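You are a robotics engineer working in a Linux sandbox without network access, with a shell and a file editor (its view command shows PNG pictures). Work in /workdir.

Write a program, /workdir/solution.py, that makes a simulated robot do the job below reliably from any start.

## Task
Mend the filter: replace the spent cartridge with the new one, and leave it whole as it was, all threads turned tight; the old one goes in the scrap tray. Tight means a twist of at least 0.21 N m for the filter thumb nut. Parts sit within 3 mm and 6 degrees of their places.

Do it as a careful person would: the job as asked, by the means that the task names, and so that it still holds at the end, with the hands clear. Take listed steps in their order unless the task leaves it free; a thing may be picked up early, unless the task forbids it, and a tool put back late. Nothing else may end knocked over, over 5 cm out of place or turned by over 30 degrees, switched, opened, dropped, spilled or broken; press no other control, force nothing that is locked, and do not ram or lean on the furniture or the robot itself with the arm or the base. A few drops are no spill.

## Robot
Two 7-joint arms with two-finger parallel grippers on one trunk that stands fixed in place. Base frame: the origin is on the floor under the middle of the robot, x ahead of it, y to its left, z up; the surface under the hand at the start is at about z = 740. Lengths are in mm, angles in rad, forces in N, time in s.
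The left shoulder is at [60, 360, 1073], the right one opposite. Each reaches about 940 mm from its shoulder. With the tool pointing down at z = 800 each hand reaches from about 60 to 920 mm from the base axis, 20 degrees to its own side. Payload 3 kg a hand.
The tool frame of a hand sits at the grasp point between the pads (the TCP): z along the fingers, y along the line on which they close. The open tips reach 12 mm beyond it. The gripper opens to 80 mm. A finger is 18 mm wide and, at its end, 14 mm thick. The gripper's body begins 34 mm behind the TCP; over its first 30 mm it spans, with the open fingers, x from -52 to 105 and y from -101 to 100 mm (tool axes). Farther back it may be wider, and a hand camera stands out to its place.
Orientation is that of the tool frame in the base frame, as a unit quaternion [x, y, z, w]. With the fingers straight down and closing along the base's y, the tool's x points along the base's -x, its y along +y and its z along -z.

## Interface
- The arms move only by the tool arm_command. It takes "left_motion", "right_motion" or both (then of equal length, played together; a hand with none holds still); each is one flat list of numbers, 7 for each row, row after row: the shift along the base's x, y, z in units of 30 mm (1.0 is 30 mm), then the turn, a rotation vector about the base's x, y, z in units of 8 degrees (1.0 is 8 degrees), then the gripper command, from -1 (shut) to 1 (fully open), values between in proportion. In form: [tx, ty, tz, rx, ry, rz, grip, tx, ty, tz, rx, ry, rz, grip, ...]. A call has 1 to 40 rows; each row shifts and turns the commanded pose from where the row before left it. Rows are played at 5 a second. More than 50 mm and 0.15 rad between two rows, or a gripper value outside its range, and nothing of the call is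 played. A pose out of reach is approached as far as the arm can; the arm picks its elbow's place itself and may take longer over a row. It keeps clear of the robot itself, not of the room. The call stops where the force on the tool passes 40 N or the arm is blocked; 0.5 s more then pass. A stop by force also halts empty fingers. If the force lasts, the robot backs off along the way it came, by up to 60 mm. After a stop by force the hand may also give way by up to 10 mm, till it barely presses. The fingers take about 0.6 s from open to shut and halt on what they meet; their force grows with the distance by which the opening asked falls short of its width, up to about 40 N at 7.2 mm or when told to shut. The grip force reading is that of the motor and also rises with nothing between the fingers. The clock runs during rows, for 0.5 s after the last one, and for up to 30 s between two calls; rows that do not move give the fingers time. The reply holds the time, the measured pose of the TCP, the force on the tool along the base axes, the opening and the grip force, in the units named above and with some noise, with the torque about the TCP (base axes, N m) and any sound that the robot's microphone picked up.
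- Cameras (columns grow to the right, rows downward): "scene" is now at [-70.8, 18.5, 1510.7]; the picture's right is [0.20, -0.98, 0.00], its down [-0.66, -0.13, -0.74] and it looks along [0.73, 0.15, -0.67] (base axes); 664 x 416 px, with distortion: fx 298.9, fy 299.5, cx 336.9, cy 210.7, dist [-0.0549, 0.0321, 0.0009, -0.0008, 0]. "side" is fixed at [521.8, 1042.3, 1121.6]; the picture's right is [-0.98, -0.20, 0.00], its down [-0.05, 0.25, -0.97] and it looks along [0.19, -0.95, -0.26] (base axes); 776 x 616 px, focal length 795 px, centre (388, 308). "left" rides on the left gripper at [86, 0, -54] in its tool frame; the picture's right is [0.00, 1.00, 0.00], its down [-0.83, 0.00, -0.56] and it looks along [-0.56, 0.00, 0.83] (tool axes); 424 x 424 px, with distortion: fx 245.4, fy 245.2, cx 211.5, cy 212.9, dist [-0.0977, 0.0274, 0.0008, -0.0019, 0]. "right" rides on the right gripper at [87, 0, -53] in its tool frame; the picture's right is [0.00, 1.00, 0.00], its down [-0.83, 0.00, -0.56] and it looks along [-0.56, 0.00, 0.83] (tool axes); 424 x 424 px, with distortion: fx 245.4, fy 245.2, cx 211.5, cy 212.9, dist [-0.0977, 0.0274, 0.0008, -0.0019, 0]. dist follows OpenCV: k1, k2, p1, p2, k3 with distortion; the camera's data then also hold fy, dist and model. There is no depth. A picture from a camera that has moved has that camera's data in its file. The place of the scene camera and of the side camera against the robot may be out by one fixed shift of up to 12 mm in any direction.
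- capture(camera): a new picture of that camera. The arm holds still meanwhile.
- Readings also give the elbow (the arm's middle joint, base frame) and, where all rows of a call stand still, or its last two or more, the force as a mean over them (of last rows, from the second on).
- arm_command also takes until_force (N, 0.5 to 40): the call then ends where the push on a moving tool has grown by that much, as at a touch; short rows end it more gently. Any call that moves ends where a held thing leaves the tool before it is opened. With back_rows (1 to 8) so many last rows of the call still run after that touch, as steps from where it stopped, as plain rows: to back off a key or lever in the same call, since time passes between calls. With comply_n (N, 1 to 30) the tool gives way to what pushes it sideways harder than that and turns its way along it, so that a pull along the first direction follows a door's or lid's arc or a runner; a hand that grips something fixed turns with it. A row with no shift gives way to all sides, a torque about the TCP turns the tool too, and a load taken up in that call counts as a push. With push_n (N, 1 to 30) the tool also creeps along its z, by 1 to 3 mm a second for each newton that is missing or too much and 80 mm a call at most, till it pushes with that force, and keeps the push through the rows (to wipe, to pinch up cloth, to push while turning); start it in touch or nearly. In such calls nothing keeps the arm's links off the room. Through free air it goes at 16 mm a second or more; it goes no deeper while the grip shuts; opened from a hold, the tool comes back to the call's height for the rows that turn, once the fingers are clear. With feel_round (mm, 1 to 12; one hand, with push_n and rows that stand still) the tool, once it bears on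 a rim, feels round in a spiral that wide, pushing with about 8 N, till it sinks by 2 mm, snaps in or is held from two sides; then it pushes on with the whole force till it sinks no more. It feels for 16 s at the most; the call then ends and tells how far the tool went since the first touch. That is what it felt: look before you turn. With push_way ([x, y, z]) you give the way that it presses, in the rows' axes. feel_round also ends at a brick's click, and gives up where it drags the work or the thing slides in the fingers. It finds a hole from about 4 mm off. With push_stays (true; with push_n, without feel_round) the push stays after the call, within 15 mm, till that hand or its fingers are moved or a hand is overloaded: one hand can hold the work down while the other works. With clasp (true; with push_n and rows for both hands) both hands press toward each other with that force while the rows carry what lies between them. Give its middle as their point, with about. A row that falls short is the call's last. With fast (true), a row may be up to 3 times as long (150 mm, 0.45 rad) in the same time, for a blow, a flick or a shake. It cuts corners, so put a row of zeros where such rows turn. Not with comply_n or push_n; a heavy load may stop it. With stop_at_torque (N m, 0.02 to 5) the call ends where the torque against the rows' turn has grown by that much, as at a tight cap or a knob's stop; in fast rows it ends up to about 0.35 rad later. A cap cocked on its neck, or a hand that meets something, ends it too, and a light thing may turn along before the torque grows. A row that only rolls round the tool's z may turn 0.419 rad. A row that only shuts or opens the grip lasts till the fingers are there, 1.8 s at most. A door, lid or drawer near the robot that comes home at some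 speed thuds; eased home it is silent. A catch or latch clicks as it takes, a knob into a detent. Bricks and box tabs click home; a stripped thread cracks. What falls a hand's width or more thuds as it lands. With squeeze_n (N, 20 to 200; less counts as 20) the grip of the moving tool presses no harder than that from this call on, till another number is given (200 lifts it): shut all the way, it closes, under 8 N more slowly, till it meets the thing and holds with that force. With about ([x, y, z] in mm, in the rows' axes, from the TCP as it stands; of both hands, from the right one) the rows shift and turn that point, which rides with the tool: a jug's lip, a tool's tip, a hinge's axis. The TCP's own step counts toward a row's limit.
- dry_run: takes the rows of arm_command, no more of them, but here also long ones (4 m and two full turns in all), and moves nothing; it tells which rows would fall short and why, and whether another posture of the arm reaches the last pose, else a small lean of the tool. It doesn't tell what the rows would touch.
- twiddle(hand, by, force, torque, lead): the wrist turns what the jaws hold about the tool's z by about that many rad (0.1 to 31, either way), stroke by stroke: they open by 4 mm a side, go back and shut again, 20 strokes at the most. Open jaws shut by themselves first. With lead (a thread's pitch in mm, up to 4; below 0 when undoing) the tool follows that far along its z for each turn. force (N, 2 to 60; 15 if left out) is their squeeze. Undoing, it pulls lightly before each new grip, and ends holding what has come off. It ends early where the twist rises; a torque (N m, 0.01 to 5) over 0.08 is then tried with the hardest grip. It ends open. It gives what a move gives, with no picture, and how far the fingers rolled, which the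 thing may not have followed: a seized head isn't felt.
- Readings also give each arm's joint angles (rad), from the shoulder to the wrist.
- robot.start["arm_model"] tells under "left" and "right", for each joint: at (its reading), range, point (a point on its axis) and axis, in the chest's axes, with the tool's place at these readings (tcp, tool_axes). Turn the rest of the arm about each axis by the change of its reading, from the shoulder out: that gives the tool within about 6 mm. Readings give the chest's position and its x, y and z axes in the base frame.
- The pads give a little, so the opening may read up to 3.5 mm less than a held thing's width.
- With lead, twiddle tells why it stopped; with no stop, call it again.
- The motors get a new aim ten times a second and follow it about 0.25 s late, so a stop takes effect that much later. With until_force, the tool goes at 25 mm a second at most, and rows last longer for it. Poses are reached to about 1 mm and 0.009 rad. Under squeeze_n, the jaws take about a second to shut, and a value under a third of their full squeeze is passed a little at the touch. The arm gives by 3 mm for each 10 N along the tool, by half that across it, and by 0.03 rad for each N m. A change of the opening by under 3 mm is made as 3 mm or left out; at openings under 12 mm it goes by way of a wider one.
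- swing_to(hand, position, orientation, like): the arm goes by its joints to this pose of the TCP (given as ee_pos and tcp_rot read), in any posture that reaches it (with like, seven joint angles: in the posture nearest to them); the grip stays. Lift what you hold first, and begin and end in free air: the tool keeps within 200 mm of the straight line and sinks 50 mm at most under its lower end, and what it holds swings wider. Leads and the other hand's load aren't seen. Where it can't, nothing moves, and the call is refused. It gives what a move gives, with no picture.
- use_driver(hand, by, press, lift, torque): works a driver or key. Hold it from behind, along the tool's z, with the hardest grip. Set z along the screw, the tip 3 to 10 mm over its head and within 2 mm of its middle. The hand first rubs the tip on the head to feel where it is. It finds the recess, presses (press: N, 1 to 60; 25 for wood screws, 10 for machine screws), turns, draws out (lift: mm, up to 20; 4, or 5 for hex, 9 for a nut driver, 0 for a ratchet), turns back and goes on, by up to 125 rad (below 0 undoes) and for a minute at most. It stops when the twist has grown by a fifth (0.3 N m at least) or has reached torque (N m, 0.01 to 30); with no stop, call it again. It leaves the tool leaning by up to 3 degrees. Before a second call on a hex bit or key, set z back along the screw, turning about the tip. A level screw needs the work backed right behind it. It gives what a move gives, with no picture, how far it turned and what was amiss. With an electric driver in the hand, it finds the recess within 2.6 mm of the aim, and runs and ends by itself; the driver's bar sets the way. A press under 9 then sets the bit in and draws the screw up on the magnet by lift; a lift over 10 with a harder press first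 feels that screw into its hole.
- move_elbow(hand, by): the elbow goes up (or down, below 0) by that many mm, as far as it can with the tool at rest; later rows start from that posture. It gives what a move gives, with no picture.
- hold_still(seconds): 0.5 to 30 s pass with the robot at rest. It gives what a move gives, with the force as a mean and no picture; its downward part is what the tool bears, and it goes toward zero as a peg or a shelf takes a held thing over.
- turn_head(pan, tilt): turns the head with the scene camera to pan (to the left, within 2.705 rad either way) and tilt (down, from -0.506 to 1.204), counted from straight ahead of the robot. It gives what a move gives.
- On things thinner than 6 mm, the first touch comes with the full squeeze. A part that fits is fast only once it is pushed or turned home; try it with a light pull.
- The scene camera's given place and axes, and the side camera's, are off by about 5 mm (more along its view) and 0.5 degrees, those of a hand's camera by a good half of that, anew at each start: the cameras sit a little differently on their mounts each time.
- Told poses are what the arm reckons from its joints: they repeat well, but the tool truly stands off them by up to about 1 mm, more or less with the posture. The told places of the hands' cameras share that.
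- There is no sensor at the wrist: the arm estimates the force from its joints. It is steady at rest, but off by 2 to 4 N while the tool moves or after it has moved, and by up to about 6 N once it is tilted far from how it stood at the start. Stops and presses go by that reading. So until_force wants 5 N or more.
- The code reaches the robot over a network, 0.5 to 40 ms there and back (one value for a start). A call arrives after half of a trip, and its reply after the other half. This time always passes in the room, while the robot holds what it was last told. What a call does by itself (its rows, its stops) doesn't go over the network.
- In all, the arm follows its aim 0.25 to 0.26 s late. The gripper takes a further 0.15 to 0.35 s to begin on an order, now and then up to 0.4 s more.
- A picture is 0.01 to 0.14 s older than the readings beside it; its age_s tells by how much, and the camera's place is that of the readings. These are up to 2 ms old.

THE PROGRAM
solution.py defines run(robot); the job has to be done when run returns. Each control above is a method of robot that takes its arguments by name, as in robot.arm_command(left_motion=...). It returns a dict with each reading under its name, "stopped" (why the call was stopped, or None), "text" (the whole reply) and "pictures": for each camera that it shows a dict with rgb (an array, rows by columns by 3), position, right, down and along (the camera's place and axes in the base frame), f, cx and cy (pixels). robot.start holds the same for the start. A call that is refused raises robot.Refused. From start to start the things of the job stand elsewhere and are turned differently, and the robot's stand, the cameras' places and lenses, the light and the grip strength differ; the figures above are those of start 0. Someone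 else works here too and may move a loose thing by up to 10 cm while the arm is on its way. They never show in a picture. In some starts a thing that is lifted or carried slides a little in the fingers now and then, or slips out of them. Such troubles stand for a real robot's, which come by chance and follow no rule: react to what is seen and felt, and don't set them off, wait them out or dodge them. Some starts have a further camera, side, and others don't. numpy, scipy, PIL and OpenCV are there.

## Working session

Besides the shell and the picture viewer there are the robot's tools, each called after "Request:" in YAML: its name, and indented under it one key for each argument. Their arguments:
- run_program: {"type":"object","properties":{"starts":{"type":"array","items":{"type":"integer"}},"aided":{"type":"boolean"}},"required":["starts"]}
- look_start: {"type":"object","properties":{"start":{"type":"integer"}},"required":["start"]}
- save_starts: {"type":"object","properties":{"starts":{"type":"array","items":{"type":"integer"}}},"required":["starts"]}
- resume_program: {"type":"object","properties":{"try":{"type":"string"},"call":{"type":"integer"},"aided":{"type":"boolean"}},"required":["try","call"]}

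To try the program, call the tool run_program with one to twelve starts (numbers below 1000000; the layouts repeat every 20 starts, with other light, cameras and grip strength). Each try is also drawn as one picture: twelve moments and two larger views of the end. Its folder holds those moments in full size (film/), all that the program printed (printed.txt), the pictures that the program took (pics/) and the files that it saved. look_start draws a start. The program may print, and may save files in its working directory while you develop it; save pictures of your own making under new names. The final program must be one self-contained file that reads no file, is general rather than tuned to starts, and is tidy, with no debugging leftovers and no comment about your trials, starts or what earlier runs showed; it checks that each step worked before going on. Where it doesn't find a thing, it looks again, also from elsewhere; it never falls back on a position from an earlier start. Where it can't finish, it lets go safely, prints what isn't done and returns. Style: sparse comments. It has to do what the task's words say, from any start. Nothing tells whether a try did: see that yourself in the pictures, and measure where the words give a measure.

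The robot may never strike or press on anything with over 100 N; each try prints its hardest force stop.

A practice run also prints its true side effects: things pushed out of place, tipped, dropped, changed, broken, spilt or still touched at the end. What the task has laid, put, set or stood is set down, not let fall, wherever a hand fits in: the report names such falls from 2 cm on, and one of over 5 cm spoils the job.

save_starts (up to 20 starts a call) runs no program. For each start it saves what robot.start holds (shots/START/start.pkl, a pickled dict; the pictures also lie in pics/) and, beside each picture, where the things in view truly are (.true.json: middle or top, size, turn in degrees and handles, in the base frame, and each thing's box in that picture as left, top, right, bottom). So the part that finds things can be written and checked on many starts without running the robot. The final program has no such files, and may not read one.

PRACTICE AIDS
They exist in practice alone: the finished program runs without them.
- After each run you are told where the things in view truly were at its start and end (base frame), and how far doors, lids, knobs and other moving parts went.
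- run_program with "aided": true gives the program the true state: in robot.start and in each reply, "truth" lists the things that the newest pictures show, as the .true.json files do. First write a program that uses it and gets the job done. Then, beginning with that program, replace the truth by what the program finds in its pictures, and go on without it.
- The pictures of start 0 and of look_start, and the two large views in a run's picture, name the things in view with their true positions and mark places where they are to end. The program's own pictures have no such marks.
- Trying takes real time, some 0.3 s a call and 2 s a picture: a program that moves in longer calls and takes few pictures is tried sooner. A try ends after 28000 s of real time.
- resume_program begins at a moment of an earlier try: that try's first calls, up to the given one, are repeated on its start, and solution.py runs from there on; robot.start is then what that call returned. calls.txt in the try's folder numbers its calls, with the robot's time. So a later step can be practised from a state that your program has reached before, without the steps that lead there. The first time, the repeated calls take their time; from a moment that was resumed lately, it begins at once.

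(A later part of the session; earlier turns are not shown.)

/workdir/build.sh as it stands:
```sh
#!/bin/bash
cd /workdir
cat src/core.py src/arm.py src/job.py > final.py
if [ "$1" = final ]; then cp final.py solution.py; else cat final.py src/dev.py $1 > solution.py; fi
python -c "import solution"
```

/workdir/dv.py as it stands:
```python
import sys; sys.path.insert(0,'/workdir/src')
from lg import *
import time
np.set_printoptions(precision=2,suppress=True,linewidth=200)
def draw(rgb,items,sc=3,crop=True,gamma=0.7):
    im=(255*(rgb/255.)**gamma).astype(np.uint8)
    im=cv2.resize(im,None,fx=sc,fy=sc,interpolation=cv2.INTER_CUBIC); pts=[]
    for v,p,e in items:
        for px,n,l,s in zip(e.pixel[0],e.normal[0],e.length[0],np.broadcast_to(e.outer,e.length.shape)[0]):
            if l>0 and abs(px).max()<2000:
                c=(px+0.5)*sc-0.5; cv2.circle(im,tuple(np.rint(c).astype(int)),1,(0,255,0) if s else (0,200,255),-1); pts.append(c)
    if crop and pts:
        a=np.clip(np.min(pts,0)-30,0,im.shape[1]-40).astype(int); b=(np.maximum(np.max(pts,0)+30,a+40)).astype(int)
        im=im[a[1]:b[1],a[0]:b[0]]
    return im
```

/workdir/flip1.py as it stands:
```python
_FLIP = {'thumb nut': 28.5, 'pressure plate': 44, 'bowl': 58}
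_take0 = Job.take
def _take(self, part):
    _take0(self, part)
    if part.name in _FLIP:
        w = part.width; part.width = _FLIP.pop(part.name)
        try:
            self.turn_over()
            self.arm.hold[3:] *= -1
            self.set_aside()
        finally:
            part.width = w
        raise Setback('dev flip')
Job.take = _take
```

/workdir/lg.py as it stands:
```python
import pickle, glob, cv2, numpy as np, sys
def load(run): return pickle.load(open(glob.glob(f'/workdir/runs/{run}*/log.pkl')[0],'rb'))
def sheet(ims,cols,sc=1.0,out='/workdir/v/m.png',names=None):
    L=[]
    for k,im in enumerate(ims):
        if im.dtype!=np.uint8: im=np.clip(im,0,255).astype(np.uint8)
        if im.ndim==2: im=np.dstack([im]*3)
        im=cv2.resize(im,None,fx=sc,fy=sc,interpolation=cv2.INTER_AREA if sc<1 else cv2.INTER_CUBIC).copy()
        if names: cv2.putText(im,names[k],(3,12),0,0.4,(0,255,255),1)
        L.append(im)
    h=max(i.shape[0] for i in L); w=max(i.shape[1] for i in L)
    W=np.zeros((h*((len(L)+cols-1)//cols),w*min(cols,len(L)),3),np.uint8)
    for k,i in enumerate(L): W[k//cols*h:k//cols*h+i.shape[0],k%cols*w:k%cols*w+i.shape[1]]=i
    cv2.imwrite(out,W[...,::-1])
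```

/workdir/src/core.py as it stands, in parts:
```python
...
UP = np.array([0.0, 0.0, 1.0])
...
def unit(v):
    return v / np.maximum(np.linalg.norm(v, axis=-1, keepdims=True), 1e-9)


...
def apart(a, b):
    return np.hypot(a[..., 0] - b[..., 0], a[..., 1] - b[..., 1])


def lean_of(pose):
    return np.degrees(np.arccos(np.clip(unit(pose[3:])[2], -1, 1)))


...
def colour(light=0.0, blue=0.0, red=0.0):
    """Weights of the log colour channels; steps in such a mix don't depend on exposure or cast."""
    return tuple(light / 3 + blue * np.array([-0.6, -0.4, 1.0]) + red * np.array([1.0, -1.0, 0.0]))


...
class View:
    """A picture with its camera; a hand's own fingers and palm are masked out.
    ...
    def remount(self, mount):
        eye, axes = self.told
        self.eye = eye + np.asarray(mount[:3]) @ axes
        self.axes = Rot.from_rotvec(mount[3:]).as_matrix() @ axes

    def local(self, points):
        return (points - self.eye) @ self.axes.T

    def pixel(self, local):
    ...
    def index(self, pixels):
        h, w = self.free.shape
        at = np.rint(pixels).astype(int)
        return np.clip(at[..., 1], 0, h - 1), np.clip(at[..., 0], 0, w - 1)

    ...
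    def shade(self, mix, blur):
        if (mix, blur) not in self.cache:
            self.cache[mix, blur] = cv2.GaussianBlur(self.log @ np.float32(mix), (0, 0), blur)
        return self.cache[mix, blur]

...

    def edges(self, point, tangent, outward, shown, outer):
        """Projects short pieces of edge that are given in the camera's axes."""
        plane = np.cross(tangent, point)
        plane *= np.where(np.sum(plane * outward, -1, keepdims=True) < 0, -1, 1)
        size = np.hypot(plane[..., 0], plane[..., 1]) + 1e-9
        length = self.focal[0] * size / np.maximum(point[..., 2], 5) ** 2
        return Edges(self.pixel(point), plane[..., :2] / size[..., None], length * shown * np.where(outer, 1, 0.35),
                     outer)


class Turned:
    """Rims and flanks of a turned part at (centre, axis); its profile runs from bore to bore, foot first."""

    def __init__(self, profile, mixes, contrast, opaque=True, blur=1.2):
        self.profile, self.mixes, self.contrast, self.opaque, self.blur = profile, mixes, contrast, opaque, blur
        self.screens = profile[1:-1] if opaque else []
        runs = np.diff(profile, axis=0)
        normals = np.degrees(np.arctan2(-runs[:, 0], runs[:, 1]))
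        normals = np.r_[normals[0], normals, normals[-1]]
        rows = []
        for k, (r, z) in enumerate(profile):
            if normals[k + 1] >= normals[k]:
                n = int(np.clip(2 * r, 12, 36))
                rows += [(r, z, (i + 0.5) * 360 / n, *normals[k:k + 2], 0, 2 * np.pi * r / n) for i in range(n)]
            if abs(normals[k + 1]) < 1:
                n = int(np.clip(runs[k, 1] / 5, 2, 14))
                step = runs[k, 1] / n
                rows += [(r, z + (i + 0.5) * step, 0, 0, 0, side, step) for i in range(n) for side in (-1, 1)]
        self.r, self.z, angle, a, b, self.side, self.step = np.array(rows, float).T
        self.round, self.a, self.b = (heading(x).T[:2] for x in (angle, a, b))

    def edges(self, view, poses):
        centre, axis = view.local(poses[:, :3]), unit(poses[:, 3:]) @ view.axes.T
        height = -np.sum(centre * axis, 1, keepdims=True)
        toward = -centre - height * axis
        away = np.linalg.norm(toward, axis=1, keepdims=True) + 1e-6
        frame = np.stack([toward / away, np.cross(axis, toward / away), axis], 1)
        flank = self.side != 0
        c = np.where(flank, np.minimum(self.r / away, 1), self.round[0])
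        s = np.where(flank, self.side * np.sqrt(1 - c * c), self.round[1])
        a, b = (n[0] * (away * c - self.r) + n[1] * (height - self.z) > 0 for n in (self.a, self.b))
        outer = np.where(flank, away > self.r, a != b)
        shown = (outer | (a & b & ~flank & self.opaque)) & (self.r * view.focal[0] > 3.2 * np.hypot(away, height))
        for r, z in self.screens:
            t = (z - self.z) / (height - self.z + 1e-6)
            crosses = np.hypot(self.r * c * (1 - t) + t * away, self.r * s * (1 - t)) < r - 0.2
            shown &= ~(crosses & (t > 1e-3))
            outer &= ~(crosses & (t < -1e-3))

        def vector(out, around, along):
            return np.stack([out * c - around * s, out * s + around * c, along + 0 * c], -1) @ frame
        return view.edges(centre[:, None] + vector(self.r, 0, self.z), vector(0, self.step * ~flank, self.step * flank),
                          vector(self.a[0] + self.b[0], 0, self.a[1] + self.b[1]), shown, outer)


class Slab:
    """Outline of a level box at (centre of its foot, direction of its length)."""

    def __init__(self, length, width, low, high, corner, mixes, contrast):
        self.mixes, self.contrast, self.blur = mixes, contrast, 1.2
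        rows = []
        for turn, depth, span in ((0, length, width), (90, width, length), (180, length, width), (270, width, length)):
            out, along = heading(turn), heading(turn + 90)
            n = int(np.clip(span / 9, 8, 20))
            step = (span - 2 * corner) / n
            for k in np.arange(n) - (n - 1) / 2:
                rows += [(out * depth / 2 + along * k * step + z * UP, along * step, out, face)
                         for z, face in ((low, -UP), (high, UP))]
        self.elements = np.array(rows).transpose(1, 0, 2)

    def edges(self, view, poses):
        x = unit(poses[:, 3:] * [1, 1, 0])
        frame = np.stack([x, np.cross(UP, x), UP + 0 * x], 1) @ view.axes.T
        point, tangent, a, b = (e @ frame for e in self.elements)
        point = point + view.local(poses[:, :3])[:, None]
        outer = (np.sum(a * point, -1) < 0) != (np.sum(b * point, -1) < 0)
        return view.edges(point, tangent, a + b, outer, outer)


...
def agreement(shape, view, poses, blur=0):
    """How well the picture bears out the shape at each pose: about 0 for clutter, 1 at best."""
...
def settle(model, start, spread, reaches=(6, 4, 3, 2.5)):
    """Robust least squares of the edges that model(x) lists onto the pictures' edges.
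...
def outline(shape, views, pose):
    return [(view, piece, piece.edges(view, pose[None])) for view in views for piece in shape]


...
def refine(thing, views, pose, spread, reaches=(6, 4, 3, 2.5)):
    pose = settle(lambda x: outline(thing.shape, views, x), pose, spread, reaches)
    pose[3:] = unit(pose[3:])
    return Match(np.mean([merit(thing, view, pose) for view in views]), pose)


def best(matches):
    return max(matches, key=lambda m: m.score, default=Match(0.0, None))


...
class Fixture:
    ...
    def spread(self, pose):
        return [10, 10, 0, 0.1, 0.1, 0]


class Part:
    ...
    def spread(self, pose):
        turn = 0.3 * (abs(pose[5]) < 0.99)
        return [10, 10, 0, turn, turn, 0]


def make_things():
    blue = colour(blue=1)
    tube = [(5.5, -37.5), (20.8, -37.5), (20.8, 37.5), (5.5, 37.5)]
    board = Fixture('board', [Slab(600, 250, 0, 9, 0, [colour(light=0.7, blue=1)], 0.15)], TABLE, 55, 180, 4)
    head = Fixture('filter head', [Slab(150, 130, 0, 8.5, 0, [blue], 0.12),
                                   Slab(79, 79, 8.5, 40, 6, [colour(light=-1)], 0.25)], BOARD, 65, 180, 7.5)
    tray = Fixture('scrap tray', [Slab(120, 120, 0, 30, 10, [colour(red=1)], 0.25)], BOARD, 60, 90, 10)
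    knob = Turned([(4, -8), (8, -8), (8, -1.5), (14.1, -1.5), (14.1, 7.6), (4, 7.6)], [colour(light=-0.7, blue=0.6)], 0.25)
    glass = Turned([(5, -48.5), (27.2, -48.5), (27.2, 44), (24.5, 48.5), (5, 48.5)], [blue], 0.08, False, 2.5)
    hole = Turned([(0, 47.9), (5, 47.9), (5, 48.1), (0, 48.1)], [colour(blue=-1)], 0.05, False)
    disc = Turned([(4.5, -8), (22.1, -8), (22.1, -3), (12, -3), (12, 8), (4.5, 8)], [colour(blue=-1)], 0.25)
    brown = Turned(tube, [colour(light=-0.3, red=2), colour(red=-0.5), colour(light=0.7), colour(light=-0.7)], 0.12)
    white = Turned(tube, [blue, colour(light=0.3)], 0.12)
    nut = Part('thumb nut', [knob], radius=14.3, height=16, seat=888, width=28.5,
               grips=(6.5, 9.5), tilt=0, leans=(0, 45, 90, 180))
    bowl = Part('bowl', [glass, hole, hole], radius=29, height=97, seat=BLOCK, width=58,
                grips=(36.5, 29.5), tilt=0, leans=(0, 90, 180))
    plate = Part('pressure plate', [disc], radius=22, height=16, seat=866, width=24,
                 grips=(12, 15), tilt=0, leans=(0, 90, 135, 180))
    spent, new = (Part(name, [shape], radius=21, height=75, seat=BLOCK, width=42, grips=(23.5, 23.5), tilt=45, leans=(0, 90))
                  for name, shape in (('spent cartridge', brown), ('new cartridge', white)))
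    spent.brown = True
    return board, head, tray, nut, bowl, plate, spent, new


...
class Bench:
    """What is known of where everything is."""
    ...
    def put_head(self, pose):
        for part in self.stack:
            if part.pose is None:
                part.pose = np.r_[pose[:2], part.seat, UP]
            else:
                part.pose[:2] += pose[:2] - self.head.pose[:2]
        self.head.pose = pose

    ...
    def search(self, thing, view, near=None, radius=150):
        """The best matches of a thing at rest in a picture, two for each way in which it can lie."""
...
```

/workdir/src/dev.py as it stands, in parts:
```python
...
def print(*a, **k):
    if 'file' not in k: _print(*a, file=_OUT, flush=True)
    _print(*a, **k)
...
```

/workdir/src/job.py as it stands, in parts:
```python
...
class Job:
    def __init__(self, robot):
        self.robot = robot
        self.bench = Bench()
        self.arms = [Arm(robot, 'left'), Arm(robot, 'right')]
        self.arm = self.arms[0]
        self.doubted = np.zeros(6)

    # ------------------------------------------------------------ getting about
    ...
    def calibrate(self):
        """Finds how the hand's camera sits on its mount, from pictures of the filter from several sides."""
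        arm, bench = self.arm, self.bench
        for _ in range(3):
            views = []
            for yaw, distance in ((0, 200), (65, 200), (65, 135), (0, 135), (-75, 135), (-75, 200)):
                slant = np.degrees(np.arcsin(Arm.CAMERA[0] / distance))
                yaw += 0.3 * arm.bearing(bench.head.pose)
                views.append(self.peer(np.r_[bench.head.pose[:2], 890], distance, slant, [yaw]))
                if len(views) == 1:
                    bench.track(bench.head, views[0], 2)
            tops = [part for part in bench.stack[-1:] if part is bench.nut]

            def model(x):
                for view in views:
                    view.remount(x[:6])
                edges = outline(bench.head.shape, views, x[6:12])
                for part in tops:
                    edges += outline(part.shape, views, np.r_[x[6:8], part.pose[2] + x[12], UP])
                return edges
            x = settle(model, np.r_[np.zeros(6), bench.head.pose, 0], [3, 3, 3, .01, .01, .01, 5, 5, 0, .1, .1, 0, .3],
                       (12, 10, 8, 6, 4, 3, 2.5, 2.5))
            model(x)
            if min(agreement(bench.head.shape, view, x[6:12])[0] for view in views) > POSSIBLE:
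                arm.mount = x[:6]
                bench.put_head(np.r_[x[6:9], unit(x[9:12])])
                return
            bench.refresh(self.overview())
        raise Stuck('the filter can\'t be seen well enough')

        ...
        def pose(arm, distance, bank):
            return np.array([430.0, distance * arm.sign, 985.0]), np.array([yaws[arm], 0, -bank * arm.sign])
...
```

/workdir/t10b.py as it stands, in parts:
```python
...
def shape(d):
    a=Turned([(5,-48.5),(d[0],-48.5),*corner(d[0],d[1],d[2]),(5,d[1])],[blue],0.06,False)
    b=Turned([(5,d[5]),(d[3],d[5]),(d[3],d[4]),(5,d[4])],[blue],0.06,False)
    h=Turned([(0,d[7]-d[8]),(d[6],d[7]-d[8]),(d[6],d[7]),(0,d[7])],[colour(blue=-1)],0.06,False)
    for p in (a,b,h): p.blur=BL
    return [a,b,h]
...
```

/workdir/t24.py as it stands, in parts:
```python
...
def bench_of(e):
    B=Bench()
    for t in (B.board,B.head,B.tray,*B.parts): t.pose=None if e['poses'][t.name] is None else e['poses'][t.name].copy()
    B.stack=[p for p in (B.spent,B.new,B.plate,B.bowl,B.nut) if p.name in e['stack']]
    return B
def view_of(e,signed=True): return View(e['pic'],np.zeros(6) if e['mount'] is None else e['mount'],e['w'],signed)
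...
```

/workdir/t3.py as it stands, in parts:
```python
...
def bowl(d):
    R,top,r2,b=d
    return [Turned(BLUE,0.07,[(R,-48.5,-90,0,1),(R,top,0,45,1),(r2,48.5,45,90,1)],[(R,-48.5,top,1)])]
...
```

```bash
cd /workdir && cut -c1-200 runs/017_start17/dev.txt | head -70; python -c "
from lg import *
L=load('017_start17')
I=[i for i,e in enumerate(L) if 'examine:' in e['tag']]
print([(i,L[i]['tag'][:10]) for i in range(len(L))])
sheet([L[i]['pic']['rgb'][:300] for i in I[:12]],4,0.8,names=[str(i) for i in I])
"
```

```text
[    26] calibrate left [-2.8 -0.6 -1.7] [0.06, 0.05, -0.19] filter head [722.2 123.4 749. ] lean 90 az 88 err [  0.2  -0.6 -79. ] true tilt 0
[    34] height_on_rod   0.73 rise 0
[    34] height_on_rod   0.73 rise 0
[    34] examine_rod #11 True thumb nut [721.8 123.7 896. ] lean 0 az 0 err [-0.2 -0.3  0. ] true tilt 0 head [721.8 123.7]
[   175]   stop: twiddle it has come off its thread and is still held [722.2, 124.2, 914.9] [-0.6, -0.1, 0.2] []
[   270] turn_over right [-0.3  0.   6.7  0.  -0.   1. ]
[   270] placing   [406.4   5.  754.6] [0.  0.1]
[   278] lower   above 8.2 z 754.8 F [-1.8  2.   1. ]
Setback: dev flip
[   297] calibrate right [-0.4  1.6 -1.1] [-0.08, -0.17, 0.24] filter head [719.7 123.1 749. ] lean 90 az 89 err [ -2.3  -0.9 -79. ] true tilt 0
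[   303] weigh   0.64 lean 180
[   303] examine #20 True thumb nut [403.8   8.3 747.6] lean 180 az 0 err [-1.2  2.3 -0.4] true tilt 180
[   303] choose_grasp   right [403.8   8.3 754.1] [0. 0.] open 55
[   342] turn_over left [ 0.1  0.   6.  -0.  -0.  -1. ]
[   342] placing   [420.5 274.6 754. ] [0.  0.2]
[   368] lower   above 8.3 z 754.3 F [0.2 1.1 3.8]
[   380] height_on_rod   0.06 rise 0
[   390] lower   above 8.8 z 900.8 F [-1.3  0.1  3.2]
[   392] examine_rod #25 True bowl [722.8 123.7 839.5] lean 0 az 0 err [-0.2 -0.3 -0.5] true tilt 0 head [722.8 123.7]
[   392] choose_grasp   left [722.8 123.7 876. ] [0. 0.] open 80
[   430] turn_over right [ 0.   0.  35.6  0.   0.   1. ]
[   430] placing   [503.5 135.2 824.1] [0. 0.]
[   440] lower   above 8.5 z 824.6 F [-1.4  1.2 -0.1]
Setback: dev flip
[   451] examine #28 False bowl: none
[   470] height_on_rod   -0.06 rise 106
[   470] examine_rod #31 False bowl: none head [722.6 123.9]
[   480] examine #34 False bowl: none
[   494] examine #37 False bowl: none
[   507] examine #40 False bowl: none
[   546] examine #45 False bowl: none
[   577] weigh   0.36 lean 180
[   582] weigh   0.33 lean 180
[   582] examine #54 False bowl: none
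[   628] examine #60 False bowl: none
Stopped, because the bowl was not found. Not done: take off the bowl; take off the pressure plate; put the spent cartridge in the scrap tray; fit the new cartridge; fit the pressure plate; fit the bow
cpu 47 pics 61
[(0, 'scene firs'), (1, 'survey <mo'), (2, 'calibrate '), (3, 'calibrate '), (4, 'calibrate '), (5, 'calibrate '), (6, 'calibrate '), (7, 'calibrate '), (8, 'examine_ro'), (9, 'examine_ro'), (10, 'examine_ro'), (11, 'overview l'), (12, 'calibrate '), (13, 'calibrate '), (14, 'calibrate '), (15, 'calibrate '), (16, 'calibrate '), (17, 'calibrate '), (18, 'examine:th'), (19, 'examine:th'), (20, 'confirm:th'), (21, 'confirm:th'), (22, 'examine_ro'), (23, 'examine_ro'), (24, 'examine_ro'), (25, 'confirm:bo'), (26, 'overview l'), (27, 'examine:bo'), (28, 'examine_ro'), (29, 'examine_ro'), (30, 'examine_ro'), (31, 'lookouts l'), (32, 'examine:bo'), (33, 'examine:bo'), (34, 'lookouts l'), (35, 'examine:bo'), (36, 'examine:bo'), (37, 'lookouts l'), (38, 'examine:bo'), (39, 'examine:bo'), (40, 'lookouts l'), (41, 'lookouts l'), (42, 'lookouts l'), (43, 'lookouts l'), (44, 'examine:bo'), (45, 'lookouts l'), (46, 'overview l'), (47, 'lookouts l'), (48, 'lookouts l'), (49, 'examine:bo'), (50, 'examine:bo'), (51, 'examine:bo'), (52, 'examine:bo'), (53, 'examine:bo'), (54, 'lookouts l'), (55, 'lookouts l'), (56, 'lookouts l'), (57, 'lookouts l'), (58, 'lookouts l'), (59, 'examine:bo'), (60, 'lookouts l')]
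```

View /workdir/v/m.png

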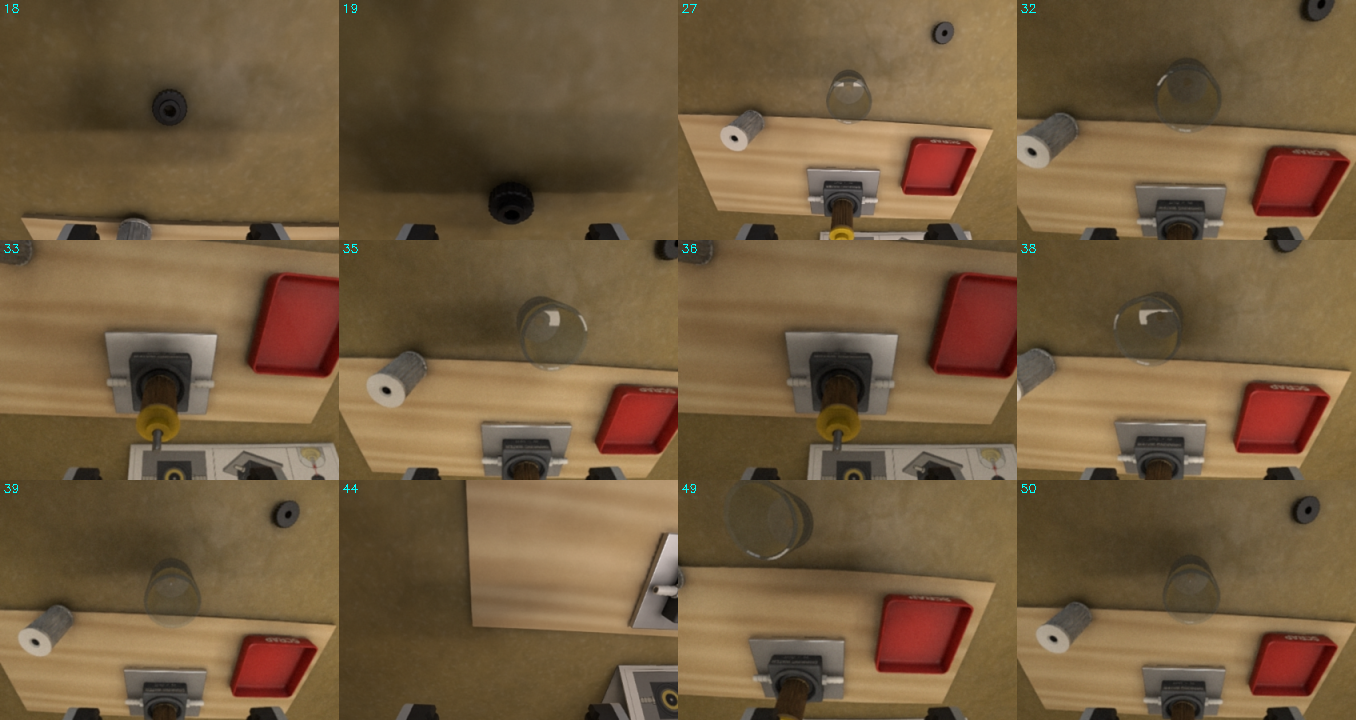

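```bash
cd /workdir && cat > t28.py <<'E'
from t24 import *
L=load('017_start17'); B=bench_of(L[12]); ims=[]
for tops in ([],[B.plate],[B.plate,B.bowl]):
    views=[View(L[i]['pic'],np.zeros(6),L[i]['w']) for i in range(12,18)]
    head=L[13]['poses']['filter head']
    def model(x):
        for view in views: view.remount(x[:6])
        edges=outline(B.head.shape,views,x[6:12])
        for part in tops: edges+=outline(part.shape,views,np.r_[x[6:8],part.seat+x[12],UP])
        return edges
    x=settle(model,np.r_[np.zeros(6),head,0],[3,3,3,.01,.01,.01,5,5,0,.1,.1,0,.3],(12,10,8,6,4,3,2.5,2.5))
    ed=model(x)
    print([p.name for p in tops],x[:3],np.degrees(x[3:6]),x[6:8],x[12],[round(agreement(B.head.shape,v,x[6:12])[0],2) for v in views])
    if len(tops)==1: ims=[draw(L[12+k]['pic']['rgb'],[e for e in ed if e[0] is v],2) for k,v in enumerate(views)]
sheet(ims,3)
E
python t28.py
```

```text
[] [-0.44  1.59 -1.05] [-0.08 -0.17  0.24] [719.7  123.09] 0.0 [np.float64(0.68), np.float64(0.69), np.float64(0.63), np.float64(0.64), np.float64(0.64), np.float64(0.69)]
['pressure plate'] [-0.76  1.72  0.44] [ 0.27 -0.27  0.22] [721.86 124.88] 0.06561715961694446 [np.float64(0.68), np.float64(0.69), np.float64(0.61), np.float64(0.64), np.float64(0.64), np.float64(0.69)]
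['pressure plate', 'bowl'] [-0.82  1.85  0.95] [ 0.34 -0.28  0.31] [722.61 125.17] 0.06266771945419752 [np.float64(0.68), np.float64(0.69), np.float64(0.61), np.float64(0.64), np.float64(0.64), np.float64(0.69)]
```

View /workdir/v/m.png

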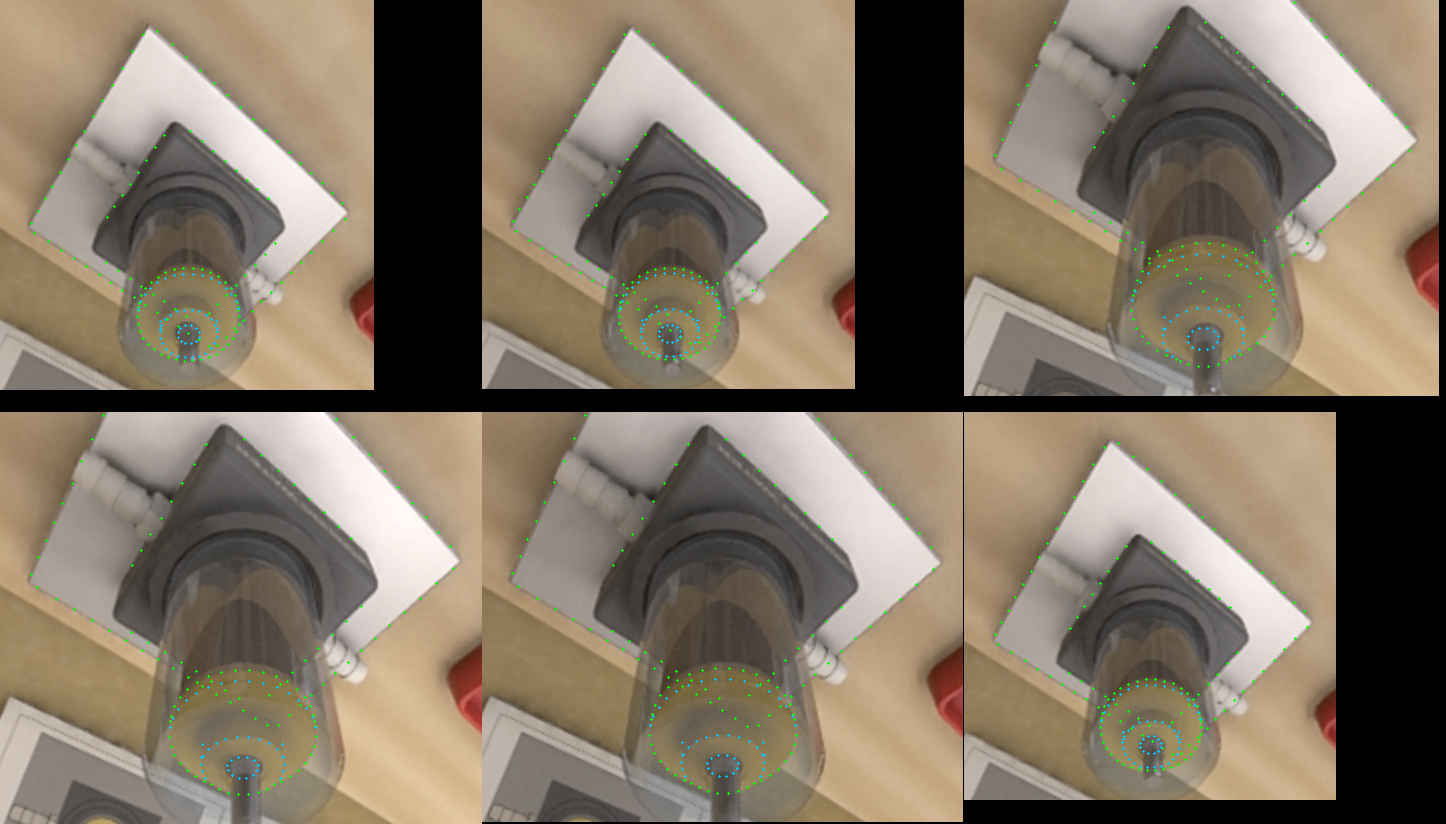

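```bash
cd /workdir && cat > t29.py <<'E'
from t24 import *
import os
D=[]
for run in ['013_start5','013_start8','013_start10','013_start12','016_start15','016_start14','017_start17']:
    L=load(run); seen=set()
    for i,e in enumerate(L):
        t=e['all'].get('filter bowl')
        if e['hand']=='scene' or not t or t['centre'][2]>800 or e['tag'].split()[0] not in('examine:bowl','overview','lookouts'): continue
        v=view_of(e); c=np.array(t['centre']); px=v.pixel(v.local(c))
        if not (40<px[0]<384 and 40<px[1]<250) or not any(x['name']=='filter bowl' for x in e['truth']): continue
        key=(tuple(np.round(v.eye/15)),tuple(c))
        if key in seen: continue
        seen.add(key); D.append((run,i,e,t))
pickle.dump(D,open('bowls.pkl','wb'))
ims=[]
for run,i,e,t in D:
    B=bench_of(e); v=view_of(e); c=np.array(t['centre']); P=B.bowl
    ways=[w for h,W in P.stances for w in W if abs(lean_of(np.r_[0,0,0,w])-t['tilt'])<10]
    if not ways: continue
    poses=np.c_[np.tile(c,(len(ways),1)),ways]; p=poses[agreement(P.shape,v,poses,3).argmax()]
    m=refine(P,[v],p,P.spread(p)); f=m.pose.copy(); f[3:]*=-1
    print(run[4:],i,e['tag'][:4],t['tilt'],f'd{np.linalg.norm(v.eye-c):.0f} all {m.score:.2f} flipped {agreement(P.shape,v,f)[0]:.2f} glass {agreement(P.shape[:1],v,m.pose)[0]:.2f} hole {agreement(P.shape[1:2],v,m.pose)[0]:.2f} err {apart(m.pose,c):.1f}')
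    if e['tag'][0]=='e' and (t['tilt'] or len(ims)<4):
        bl=v.shade(colour(blue=1),1.2); bl=np.clip((bl-np.median(bl))*400+80,0,255).astype(np.uint8)
        ims+= [draw(e['pic']['rgb'],outline(P.shape,[v],m.pose),2)[:220,:220], draw(np.dstack([bl]*3),outline(P.shape,[v],m.pose),2,gamma=1)[:220,:220]]
sheet(ims[:36],6)
E
python t29.py
```

```text
start5 21 over 0 d390 all 0.50 flipped 0.51 glass 0.50 hole 0.00 err 2.5
start5 47 exam 0 d337 all 0.60 flipped 0.42 glass 0.52 hole 0.84 err 0.7
start5 48 exam 0 d280 all 0.55 flipped 0.38 glass 0.47 hole 0.83 err 1.7
start8 21 over 0 d397 all 0.49 flipped 0.50 glass 0.49 hole 0.00 err 1.7
start8 71 exam 0 d262 all 0.63 flipped 0.41 glass 0.55 hole 0.87 err 0.8
start8 72 exam 0 d212 all 0.56 flipped 0.38 glass 0.56 hole 0.56 err 2.2
start10 21 over 0 d394 all 0.65 flipped 0.66 glass 0.65 hole 0.00 err 2.3
start10 36 over 0 d391 all 0.65 flipped 0.67 glass 0.65 hole 0.00 err 2.9
start10 47 exam 0 d283 all 0.68 flipped 0.51 glass 0.62 hole 0.87 err 1.1
start10 48 exam 0 d229 all 0.70 flipped 0.58 glass 0.72 hole 0.63 err 1.2
start12 24 over 0 d406 all 0.40 flipped 0.40 glass 0.40 hole 0.00 err 3.6
start12 51 exam 0 d249 all 0.55 flipped 0.29 glass 0.43 hole 0.90 err 1.0
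start12 52 exam 0 d199 all 0.52 flipped 0.38 glass 0.46 hole 0.72 err 0.9
start15 18 over 90 d414 all 0.84 flipped 0.83 glass 0.84 hole 0.00 err 2.0
start15 19 exam 90 d335 all 0.72 flipped 0.75 glass 0.85 hole -0.13 err 0.9
start15 20 exam 90 d264 all 0.77 flipped 0.78 glass 0.90 hole -0.11 err 0.3
start15 23 over 90 d415 all 0.81 flipped 0.82 glass 0.81 hole 0.00 err 2.0
start15 28 over 90 d425 all 0.88 flipped 0.87 glass 0.88 hole 0.00 err 2.3
start15 29 exam 90 d285 all 0.75 flipped 0.75 glass 0.85 hole -0.01 err 1.3
start15 30 exam 90 d222 all 0.78 flipped 0.67 glass 0.81 hole 0.57 err 1.5
start15 33 over 0 d406 all 0.86 flipped 0.86 glass 0.86 hole 0.00 err 3.5
start15 34 exam 0 d265 all 0.82 flipped 0.68 glass 0.84 hole 0.75 err 0.7
start15 35 exam 0 d198 all 0.05 flipped 0.05 glass 0.08 hole -0.10 err 3.3
start15 36 exam 0 d257 all 0.87 flipped 0.68 glass 0.87 hole 0.85 err 1.4
start15 37 exam 0 d254 all 0.83 flipped 0.67 glass 0.84 hole 0.79 err 0.6
start15 43 over 0 d417 all 0.89 flipped 0.88 glass 0.89 hole 0.00 err 0.9
start15 48 look 0 d393 all 0.90 flipped 0.88 glass 0.90 hole 0.00 err 1.7
start15 49 over 0 d418 all 0.88 flipped 0.88 glass 0.88 hole 0.00 err 0.5
start15 112 over 0 d420 all 0.89 flipped 0.88 glass 0.89 hole 0.00 err 0.2
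start17 26 over 180 d393 all 0.24 flipped 0.24 glass 0.24 hole 0.00 err 3.7
start17 27 exam 180 d309 all 0.35 flipped 0.07 glass 0.28 hole 0.65 err 1.8
start17 31 look 180 d377 all 0.44 flipped 0.42 glass 0.48 hole 0.26 err 2.9
start17 32 exam 180 d222 all 0.42 flipped 0.05 glass 0.34 hole 0.77 err 2.2
start17 34 look 180 d455 all 0.61 flipped 0.59 glass 0.61 hole 0.00 err 3.4
start17 35 exam 180 d227 all 0.31 flipped 0.13 glass 0.27 hole 0.51 err 1.6
start17 38 exam 180 d224 all 0.47 flipped 0.01 glass 0.38 hole 0.83 err 1.6
start17 39 exam 180 d248 all 0.37 flipped 0.19 glass 0.31 hole 0.64 err 2.0
start17 47 look 180 d370 all 0.32 flipped 0.26 glass 0.32 hole 0.31 err 3.3
start17 49 exam 180 d237 all 0.42 flipped 0.11 glass 0.35 hole 0.74 err 1.8
```

View /workdir/v/m.png

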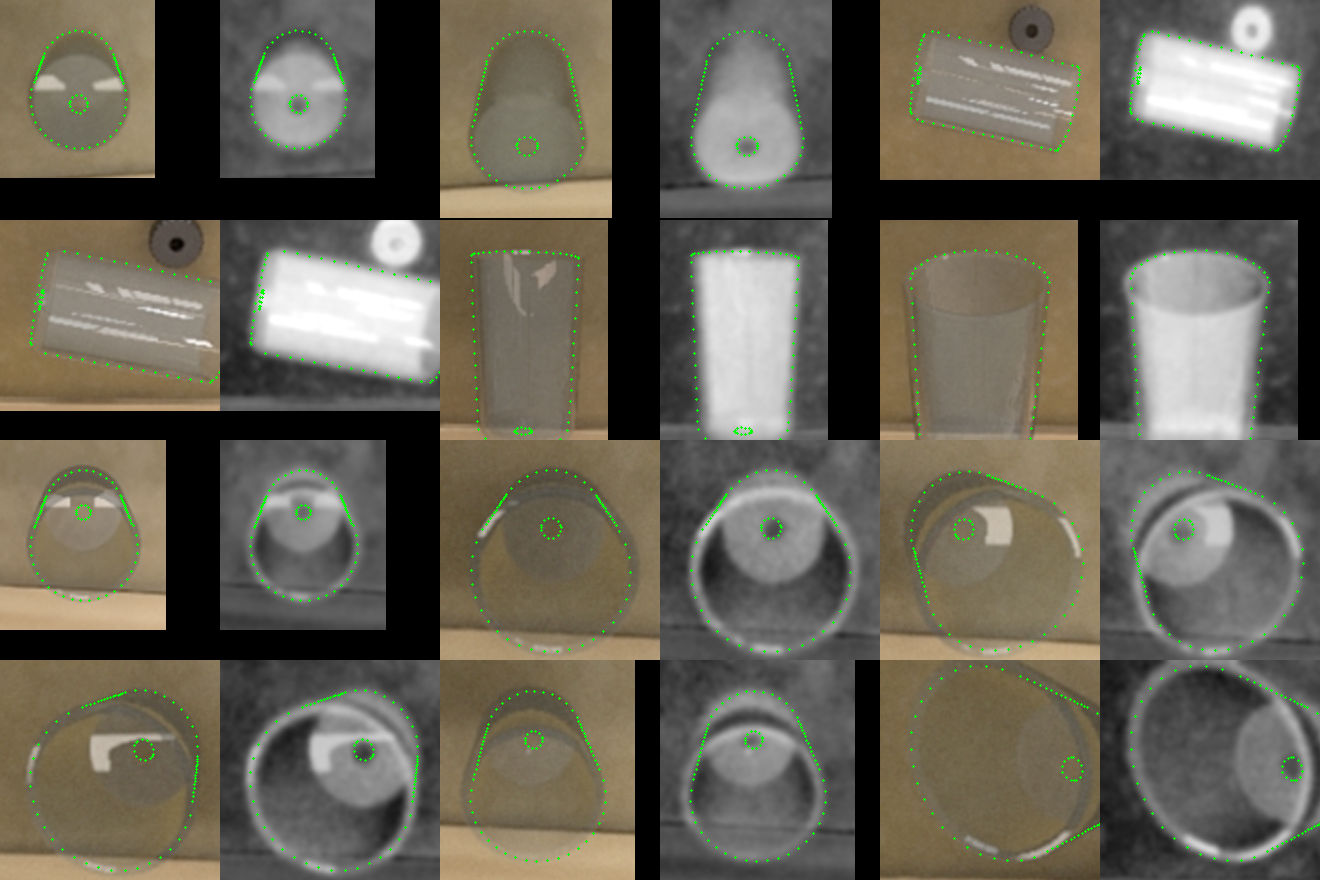

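```bash
cd /workdir && cat > t30.py <<'E'
from t24 import *
D=pickle.load(open('bowls.pkl','rb')); blue=colour(blue=1)
VW=[(view_of(e),e,t) for run,i,e,t in D if not (run=='016_start15' and i==35)]
hole=Turned([(0,47.9),(5,47.9),(5,48.1),(0,48.1)],[colour(blue=-1)],0.05,False)
def test(name,shape):
    P=Bench().bowl; P.shape=shape; R={}
    for v,e,t in VW:
        c=np.array(t['centre']); ways=[w for h,W in P.stances for w in W if abs(lean_of(np.r_[0,0,0,w])-t['tilt'])<10]
        poses=np.c_[np.tile(c,(len(ways),1)),ways]; p=poses[agreement(P.shape,v,poses,3).argmax()]
        m=refine(P,[v],p,P.spread(p)); f=m.pose.copy(); f[3:]*=-1
        R.setdefault((t['tilt'],e['tag'][0]=='e'),[]).append((m.score,m.score-agreement(P.shape,v,f)[0],apart(m.pose,c)))
    print(name,' | '.join(f"{k[0]}{'e' if k[1] else 'o'} {np.min(x,0)[0]:.2f}/{np.mean(x,0)[0]:.2f}"+(f" d{np.min(x,0)[1]:.2f} e{np.mean(x,0)[2]:.1f}" if k[1] else '') for k,x in sorted(R.items())))
if __name__=='__main__':
  for ro,rt in ((27.2,27.2),(29,27.5),(29,29),(30,28)):
    for blur,con in ((2.5,0.08),(2,0.06),(1.2,0.06)):
        g=Turned([(5,-48.5),(ro,-48.5),(rt,44),(rt-2.7,48.5),(5,48.5)] if ro==rt else [(5,-48.5),(ro,-48.5),(ro,-46),(rt,-45.9),(rt,44),(rt-2.7,48.5),(5,48.5)],[blue],con,False,blur)
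        test(f'{ro} {rt} {blur} {con}',[g,hole,hole])
E
time python t30.py
```

```text
27.2 27.2 2.5 0.08 0o 0.40/0.71 | 0e 0.52/0.66 d0.12 e1.1 | 90o 0.81/0.84 | 90e 0.72/0.76 d-0.02 e1.0 | 180o 0.24/0.40 | 180e 0.31/0.39 d0.19 e1.8
27.2 27.2 2 0.06 0o 0.38/0.73 | 0e 0.56/0.70 d0.12 e1.1 | 90o 0.85/0.88 | 90e 0.76/0.78 d-0.02 e0.9 | 180o 0.31/0.47 | 180e 0.37/0.44 d0.21 e1.6
27.2 27.2 1.2 0.06 0o 0.25/0.67 | 0e 0.56/0.67 d0.15 e1.0 | 90o 0.85/0.86 | 90e 0.74/0.75 d-0.03 e0.7 | 180o 0.36/0.43 | 180e 0.39/0.46 d0.28 e1.2
29 27.5 2.5 0.08 0o 0.29/0.53 | 0e 0.40/0.52 d-0.00 e1.1 | 90o 0.61/0.65 | 90e 0.55/0.63 d-0.00 e1.1 | 180o 0.32/0.38 | 180e 0.50/0.66 d0.30 e1.0
29 27.5 2 0.06 0o 0.28/0.54 | 0e 0.42/0.54 d-0.02 e1.1 | 90o 0.63/0.71 | 90e 0.58/0.66 d0.00 e1.1 | 180o 0.37/0.45 | 180e 0.65/0.75 d0.38 e1.0
29 27.5 1.2 0.06 0o 0.18/0.49 | 0e 0.39/0.51 d0.06 e1.1 | 90o 0.65/0.69 | 90e 0.60/0.66 d0.02 e0.8 | 180o 0.35/0.42 | 180e 0.66/0.74 d0.42 e1.1
29 29 2.5 0.08 0o 0.33/0.62 | 0e 0.38/0.55 d0.07 e1.6 | 90o 0.79/0.80 | 90e 0.62/0.70 d-0.01 e1.4 | 180o 0.35/0.42 | 180e 0.53/0.67 d0.14 e0.9
29 29 2 0.06 0o 0.32/0.63 | 0e 0.36/0.55 d0.09 e1.6 | 90o 0.82/0.84 | 90e 0.63/0.72 d-0.01 e1.4 | 180o 0.42/0.49 | 180e 0.66/0.75 d0.16 e0.9
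29 29 1.2 0.06 0o 0.20/0.55 | 0e 0.22/0.48 d0.13 e1.7 | 90o 0.71/0.76 | 90e 0.56/0.66 d-0.01 e1.1 | 180o 0.34/0.42 | 180e 0.63/0.71 d0.13 e1.0
30 28 2.5 0.08 0o 0.28/0.52 | 0e 0.36/0.49 d0.05 e1.4 | 90o 0.59/0.64 | 90e 0.53/0.58 d-0.01 e1.3 | 180o 0.33/0.40 | 180e 0.54/0.63 d0.27 e1.4
30 28 2 0.06 0o 0.27/0.53 | 0e 0.37/0.51 d0.03 e1.3 | 90o 0.56/0.63 | 90e 0.55/0.60 d-0.00 e1.3 | 180o 0.39/0.47 | 180e 0.64/0.69 d0.32 e1.6
30 28 1.2 0.06 0o 0.16/0.47 | 0e 0.30/0.46 d0.11 e1.2 | 90o 0.57/0.62 | 90e 0.50/0.57 d-0.01 e1.2 | 180o 0.35/0.42 | 180e 0.54/0.61 d0.30 e1.6
real	0m9.598s
user	0m8.638s
sys	0m0.900s
```

```bash
cd /workdir && python - <<'E'
s=open('src/core.py').read()
a=s.index("class Turned:"); b=s.index("class Slab:")
t=s[a:b]
t=t.replace('''its profile runs from bore to bore, foot first."""''','''its profile runs from bore to bore, foot first.

    Seen from under the foot, the foot's rim looks wider by `lip`.
    """''')
t=t.replace("opaque=True, blur=1.2):","opaque=True, blur=1.2, lip=0):")
t=t.replace('''        self.round, self.a, self.b =''','''        self.lip = lip * (self.z == profile[0][1])
        self.round, self.a, self.b =''')
i=t.index("    def edges(")
e=t[i:].replace("self.r ","r ").replace("self.r,","r,").replace("self.r)","r)").replace("for r, z in self.screens","for radius, z in self.screens").replace("< r - 0.2","< radius - 0.2")
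e=e.replace("        flank = self.side != 0\n","        flank, r = self.side != 0, self.r + self.lip * (height < self.z)\n")
s=s[:a]+t[:i]+e+s[b:]
s=s.replace("[blue], 0.08, False, 2.5)","[blue], 0.06, False, 2, 1.8)")
open('src/core.py','w').write(s)

s=open('src/job.py').read()
s=s.replace("        self.doubted = np.zeros(6)\n","        self.doubted = self.gauged = np.zeros(6)\n")
s=s.replace('''            tops = [part for part in bench.stack[-1:] if part is bench.nut]
''','''            tops = [part for part in bench.stack if part is not bench.bowl][-1:]
            head, slack = (self.gauged, 0.7) if apart(self.gauged, bench.head.pose) < 12 else (bench.head.pose, 5)
''')
s=s.replace('''            x = settle(model, np.r_[np.zeros(6), bench.head.pose, 0], [3, 3, 3, .01, .01, .01, 5, 5, 0, .1, .1, 0, .3],
                       (12, 10, 8, 6, 4, 3, 2.5, 2.5))''','''            spread = [3, 3, 3, 0.01, 0.01, 0.01, slack, slack, 0, 0.1, 0.1, 0, 0.3]
            x = settle(model, np.r_[np.zeros(6), head, 0], spread, (12, 10, 8, 6, 4, 3, 2.5, 2.5))''')
s=s.replace('''                arm.mount = x[:6]
                bench.put_head(np.r_[x[6:9], unit(x[9:12])])''','''                arm.mount, self.gauged = x[:6], np.r_[x[6:9], unit(x[9:12])]
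                bench.put_head(self.gauged.copy())''')
open('src/job.py','w').write(s)
E
sed -n '/^class Turned/,/^class Slab/p' src/core.py | tail -26; python - <<'E'
import sys; sys.path.insert(0,'/workdir')
from t30 import *
test('new',Bench().bowl.shape)
for run,idx in (('017_start17',[26,27,31,32,33,34,35,37,38,39,40,41,42,43,44,45,46,47,48,49,50]),('013_start12',[24,39,50,51,52]),('013_start5',[21,36,46,47,48])):
    L=load(run); out=[]
    for i in idx:
        e=L[i]; t=e['all']['filter bowl']; c=np.array(t['centre'])
        B=bench_of(e); B.bowl.pose=None; v=view_of(e); px=v.pixel(v.local(c)); vis=c[2]<800 and 20<px[0]<404 and 20<px[1]<270
        M=B.search(B.bowl,v); t=best([m for m in M if np.linalg.norm(m.pose[:3]-c)<15]); f=best([m for m in M if apart(m.pose,c)>30])
        out.append(f"{i}{e['tag'][0]}{'' if vis else '-'} {t.score:.2f}"+(f"({lean_of(t.pose):.0f})" if t.score else '')+f"/{f.score:.2f}"+(f'@{f.pose[:3].round()}' if f.score>0.45 else ''))
    print(run,' | '.join(out))
E
```

```text
    def edges(self, view, poses):
        centre, axis = view.local(poses[:, :3]), unit(poses[:, 3:]) @ view.axes.T
        height = -np.sum(centre * axis, 1, keepdims=True)
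        toward = -centre - height * axis
        away = np.linalg.norm(toward, axis=1, keepdims=True) + 1e-6
        frame = np.stack([toward / away, np.cross(axis, toward / away), axis], 1)
        flank, r = self.side != 0, self.r + self.lip * (height < self.z)
        c = np.where(flank, np.minimum(r / away, 1), self.round[0])
        s = np.where(flank, self.side * np.sqrt(1 - c * c), self.round[1])
        a, b = (n[0] * (away * c - r) + n[1] * (height - self.z) > 0 for n in (self.a, self.b))
        outer = np.where(flank, away > r, a != b)
        shown = (outer | (a & b & ~flank & self.opaque)) & (r * view.focal[0] > 3.2 * np.hypot(away, height))
        for radius, z in self.screens:
            t = (z - self.z) / (height - self.z + 1e-6)
            crosses = np.hypot(r * c * (1 - t) + t * away, r * s * (1 - t)) < radius - 0.2
            shown &= ~(crosses & (t > 1e-3))
            outer &= ~(crosses & (t < -1e-3))

        def vector(out, around, along):
            return np.stack([out * c - around * s, out * s + around * c, along + 0 * c], -1) @ frame
        return view.edges(centre[:, None] + vector(r, 0, self.z), vector(0, self.step * ~flank, self.step * flank),
                          vector(self.a[0] + self.b[0], 0, self.a[1] + self.b[1]), shown, outer)


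class Slab:
new 0o 0.38/0.73 | 0e 0.56/0.70 d0.20 e1.1 | 90o 0.86/0.88 | 90e 0.76/0.78 d-0.02 e0.7 | 180o 0.39/0.49 | 180e 0.58/0.70 d0.44 e1.1
017_start17 26o 0.43(180)/0.34 | 27e 0.58(180)/0.15 | 31l 0.45(180)/0.17 | 32e 0.80(180)/0.41 | 33e- 0.00/0.00 | 34l 0.67(0)/0.47@[540.  78. 769.] | 35e 0.66(180)/0.41 | 37l 0.60(0)/0.46@[532. 174. 769.] | 38e 0.83(180)/0.17 | 39e 0.60(180)/0.15 | 40l- 0.00/0.31 | 41l- 0.00/0.20 | 42l- 0.00/0.44 | 43l- 0.00/0.41 | 44e- 0.00/0.36 | 45l- 0.00/0.37 | 46o 0.37(180)/0.33 | 47l 0.39(180)/0.32 | 48l- 0.33(180)/0.45 | 49e 0.73(180)/0.11 | 50e 0.68(180)/0.13
013_start12 24o 0.46(0)/0.38 | 39o 0.43(0)/0.00 | 50o 0.46(0)/0.01 | 51e 0.57(0)/0.46@[ 520. -189.  778.] | 52e 0.56(0)/0.22
013_start5 21o 0.50(0)/0.43 | 36o 0.34(180)/0.42 | 46o 0.58(0)/0.44 | 47e 0.61(0)/0.48@[ 639. -149.  778.] | 48e 0.57(0)/0.25
```

```bash
cd /workdir && ./build.sh flip1.py
```

```text
(no output)
```

Request:
run_program:
  starts: [17,18]
  aided: true

```text
start 17: the program ran to its end; ended at 639 s after 268 calls; force stops 0; side effects: none; picture: runs/018_start17/film.png
truly, at the start (base frame, mm): filter head middle [722.0, 124.0, 828.0], turned -92.0 degrees; new cartridge middle [557.0, -37.0, 786.0], turned 43.0 degrees; pressure plate middle [722.0, 124.0, 874.0], turned -92.0 degrees; filter bowl middle [722.0, 124.0, 840.0], turned -92.0 degrees; filter thumb nut middle [722.0, 124.0, 896.0], turned -92.0 degrees; spent cartridge middle [722.0, 124.0, 828.0], turned -92.0 degrees; scrap top [649.0, 311.0, 753.0], turned -93.0 degrees; scrap tray middle [649.0, 311.0, 764.0], turned -93.0 degrees
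truly, at the end (base frame, mm): filter head middle [722.0, 124.0, 828.0], turned -92.0 degrees; new cartridge middle [412.0, 81.0, 777.0], turned 58.0 degrees; pressure plate middle [482.0, -50.0, 748.0], turned -178.0 degrees; filter bowl middle [502.0, 205.0, 769.0], turned 0.0 degrees; filter thumb nut middle [420.0, 274.0, 748.0], turned 135.0 degrees; spent cartridge middle [722.0, 124.0, 828.0], turned -92.0 degrees; scrap top [649.0, 311.0, 753.0], turned -93.0 degrees; filter parts board middle [679.0, 110.0, 744.0], turned -93.0 degrees; scrap tray middle [649.0, 311.0, 764.0], turned -93.0 degrees
Setback: dev flip
Setback: dev flip
Setback: dev flip
Setback: the pressure plate has moved
Setback: there was no room to take the pressure plate
Setback: the right arm fell short
Setback: the right arm fell short
Setback: the right arm fell short
Setback: the right arm fell short
Setback: the right arm fell short
Setback: the right arm fell short
Setback: the right arm fell short
Setback: the right arm fell short
Setback: the right arm fell short
Stopped, because the right arm fell short. Not done: take off the pressure plate; put the spent cartridge in the scrap tray; fit the new cartridge; fit the pressure plate; fit the bowl; screw the thumb nut tight; see that the spent cartridge is still in the tray
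While clearing the hand: the right arm fell short
While clearing the hand: the right arm fell short
cpu 25 pics 47

start 18: the program ran to its end; ended at 1044 s after 412 calls; force stops 0; side effects: none; picture: runs/018_start18/film.png
truly, at the start (base frame, mm): filter head middle [653.0, 4.0, 828.0], turned -88.0 degrees; new cartridge middle [599.0, -251.0, 786.0], turned 34.0 degrees; pressure plate middle [653.0, 4.0, 874.0], turned -88.0 degrees; filter bowl middle [653.0, 4.0, 840.0], turned -88.0 degrees; filter thumb nut middle [653.0, 4.0, 896.0], turned -88.0 degrees; spent cartridge middle [653.0, 4.0, 828.0], turned -88.0 degrees; scrap top [581.0, 176.0, 753.0], turned -84.0 degrees; filter parts board middle [642.0, -18.0, 744.0], turned -84.0 degrees; scrap tray middle [581.0, 176.0, 764.0], turned -84.0 degrees
truly, at the end (base frame, mm): filter head middle [653.0, 4.0, 828.0], turned -88.0 degrees; new cartridge middle [654.0, 4.0, 828.0], turned 49.0 degrees; pressure plate middle [653.0, 4.0, 874.0], turned 105.0 degrees; filter bowl middle [652.0, 5.0, 840.0], turned -86.0 degrees; filter thumb nut middle [653.0, 4.0, 896.0], turned -16.0 degrees; spent cartridge middle [583.0, 178.0, 790.0], turned -74.0 degrees; scrap top [581.0, 176.0, 753.0], turned -84.0 degrees
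Setback: dev flip
Setback: stopped in row 2 (right hand): the arm was blocked (forearm on something outside); the commanded pose is now the measured one
Setback: dev flip
Setback: the bowl has moved
The filter has its new cartridge and is tight; the spent one is in the scrap tray.
cpu 50 pics 97
```

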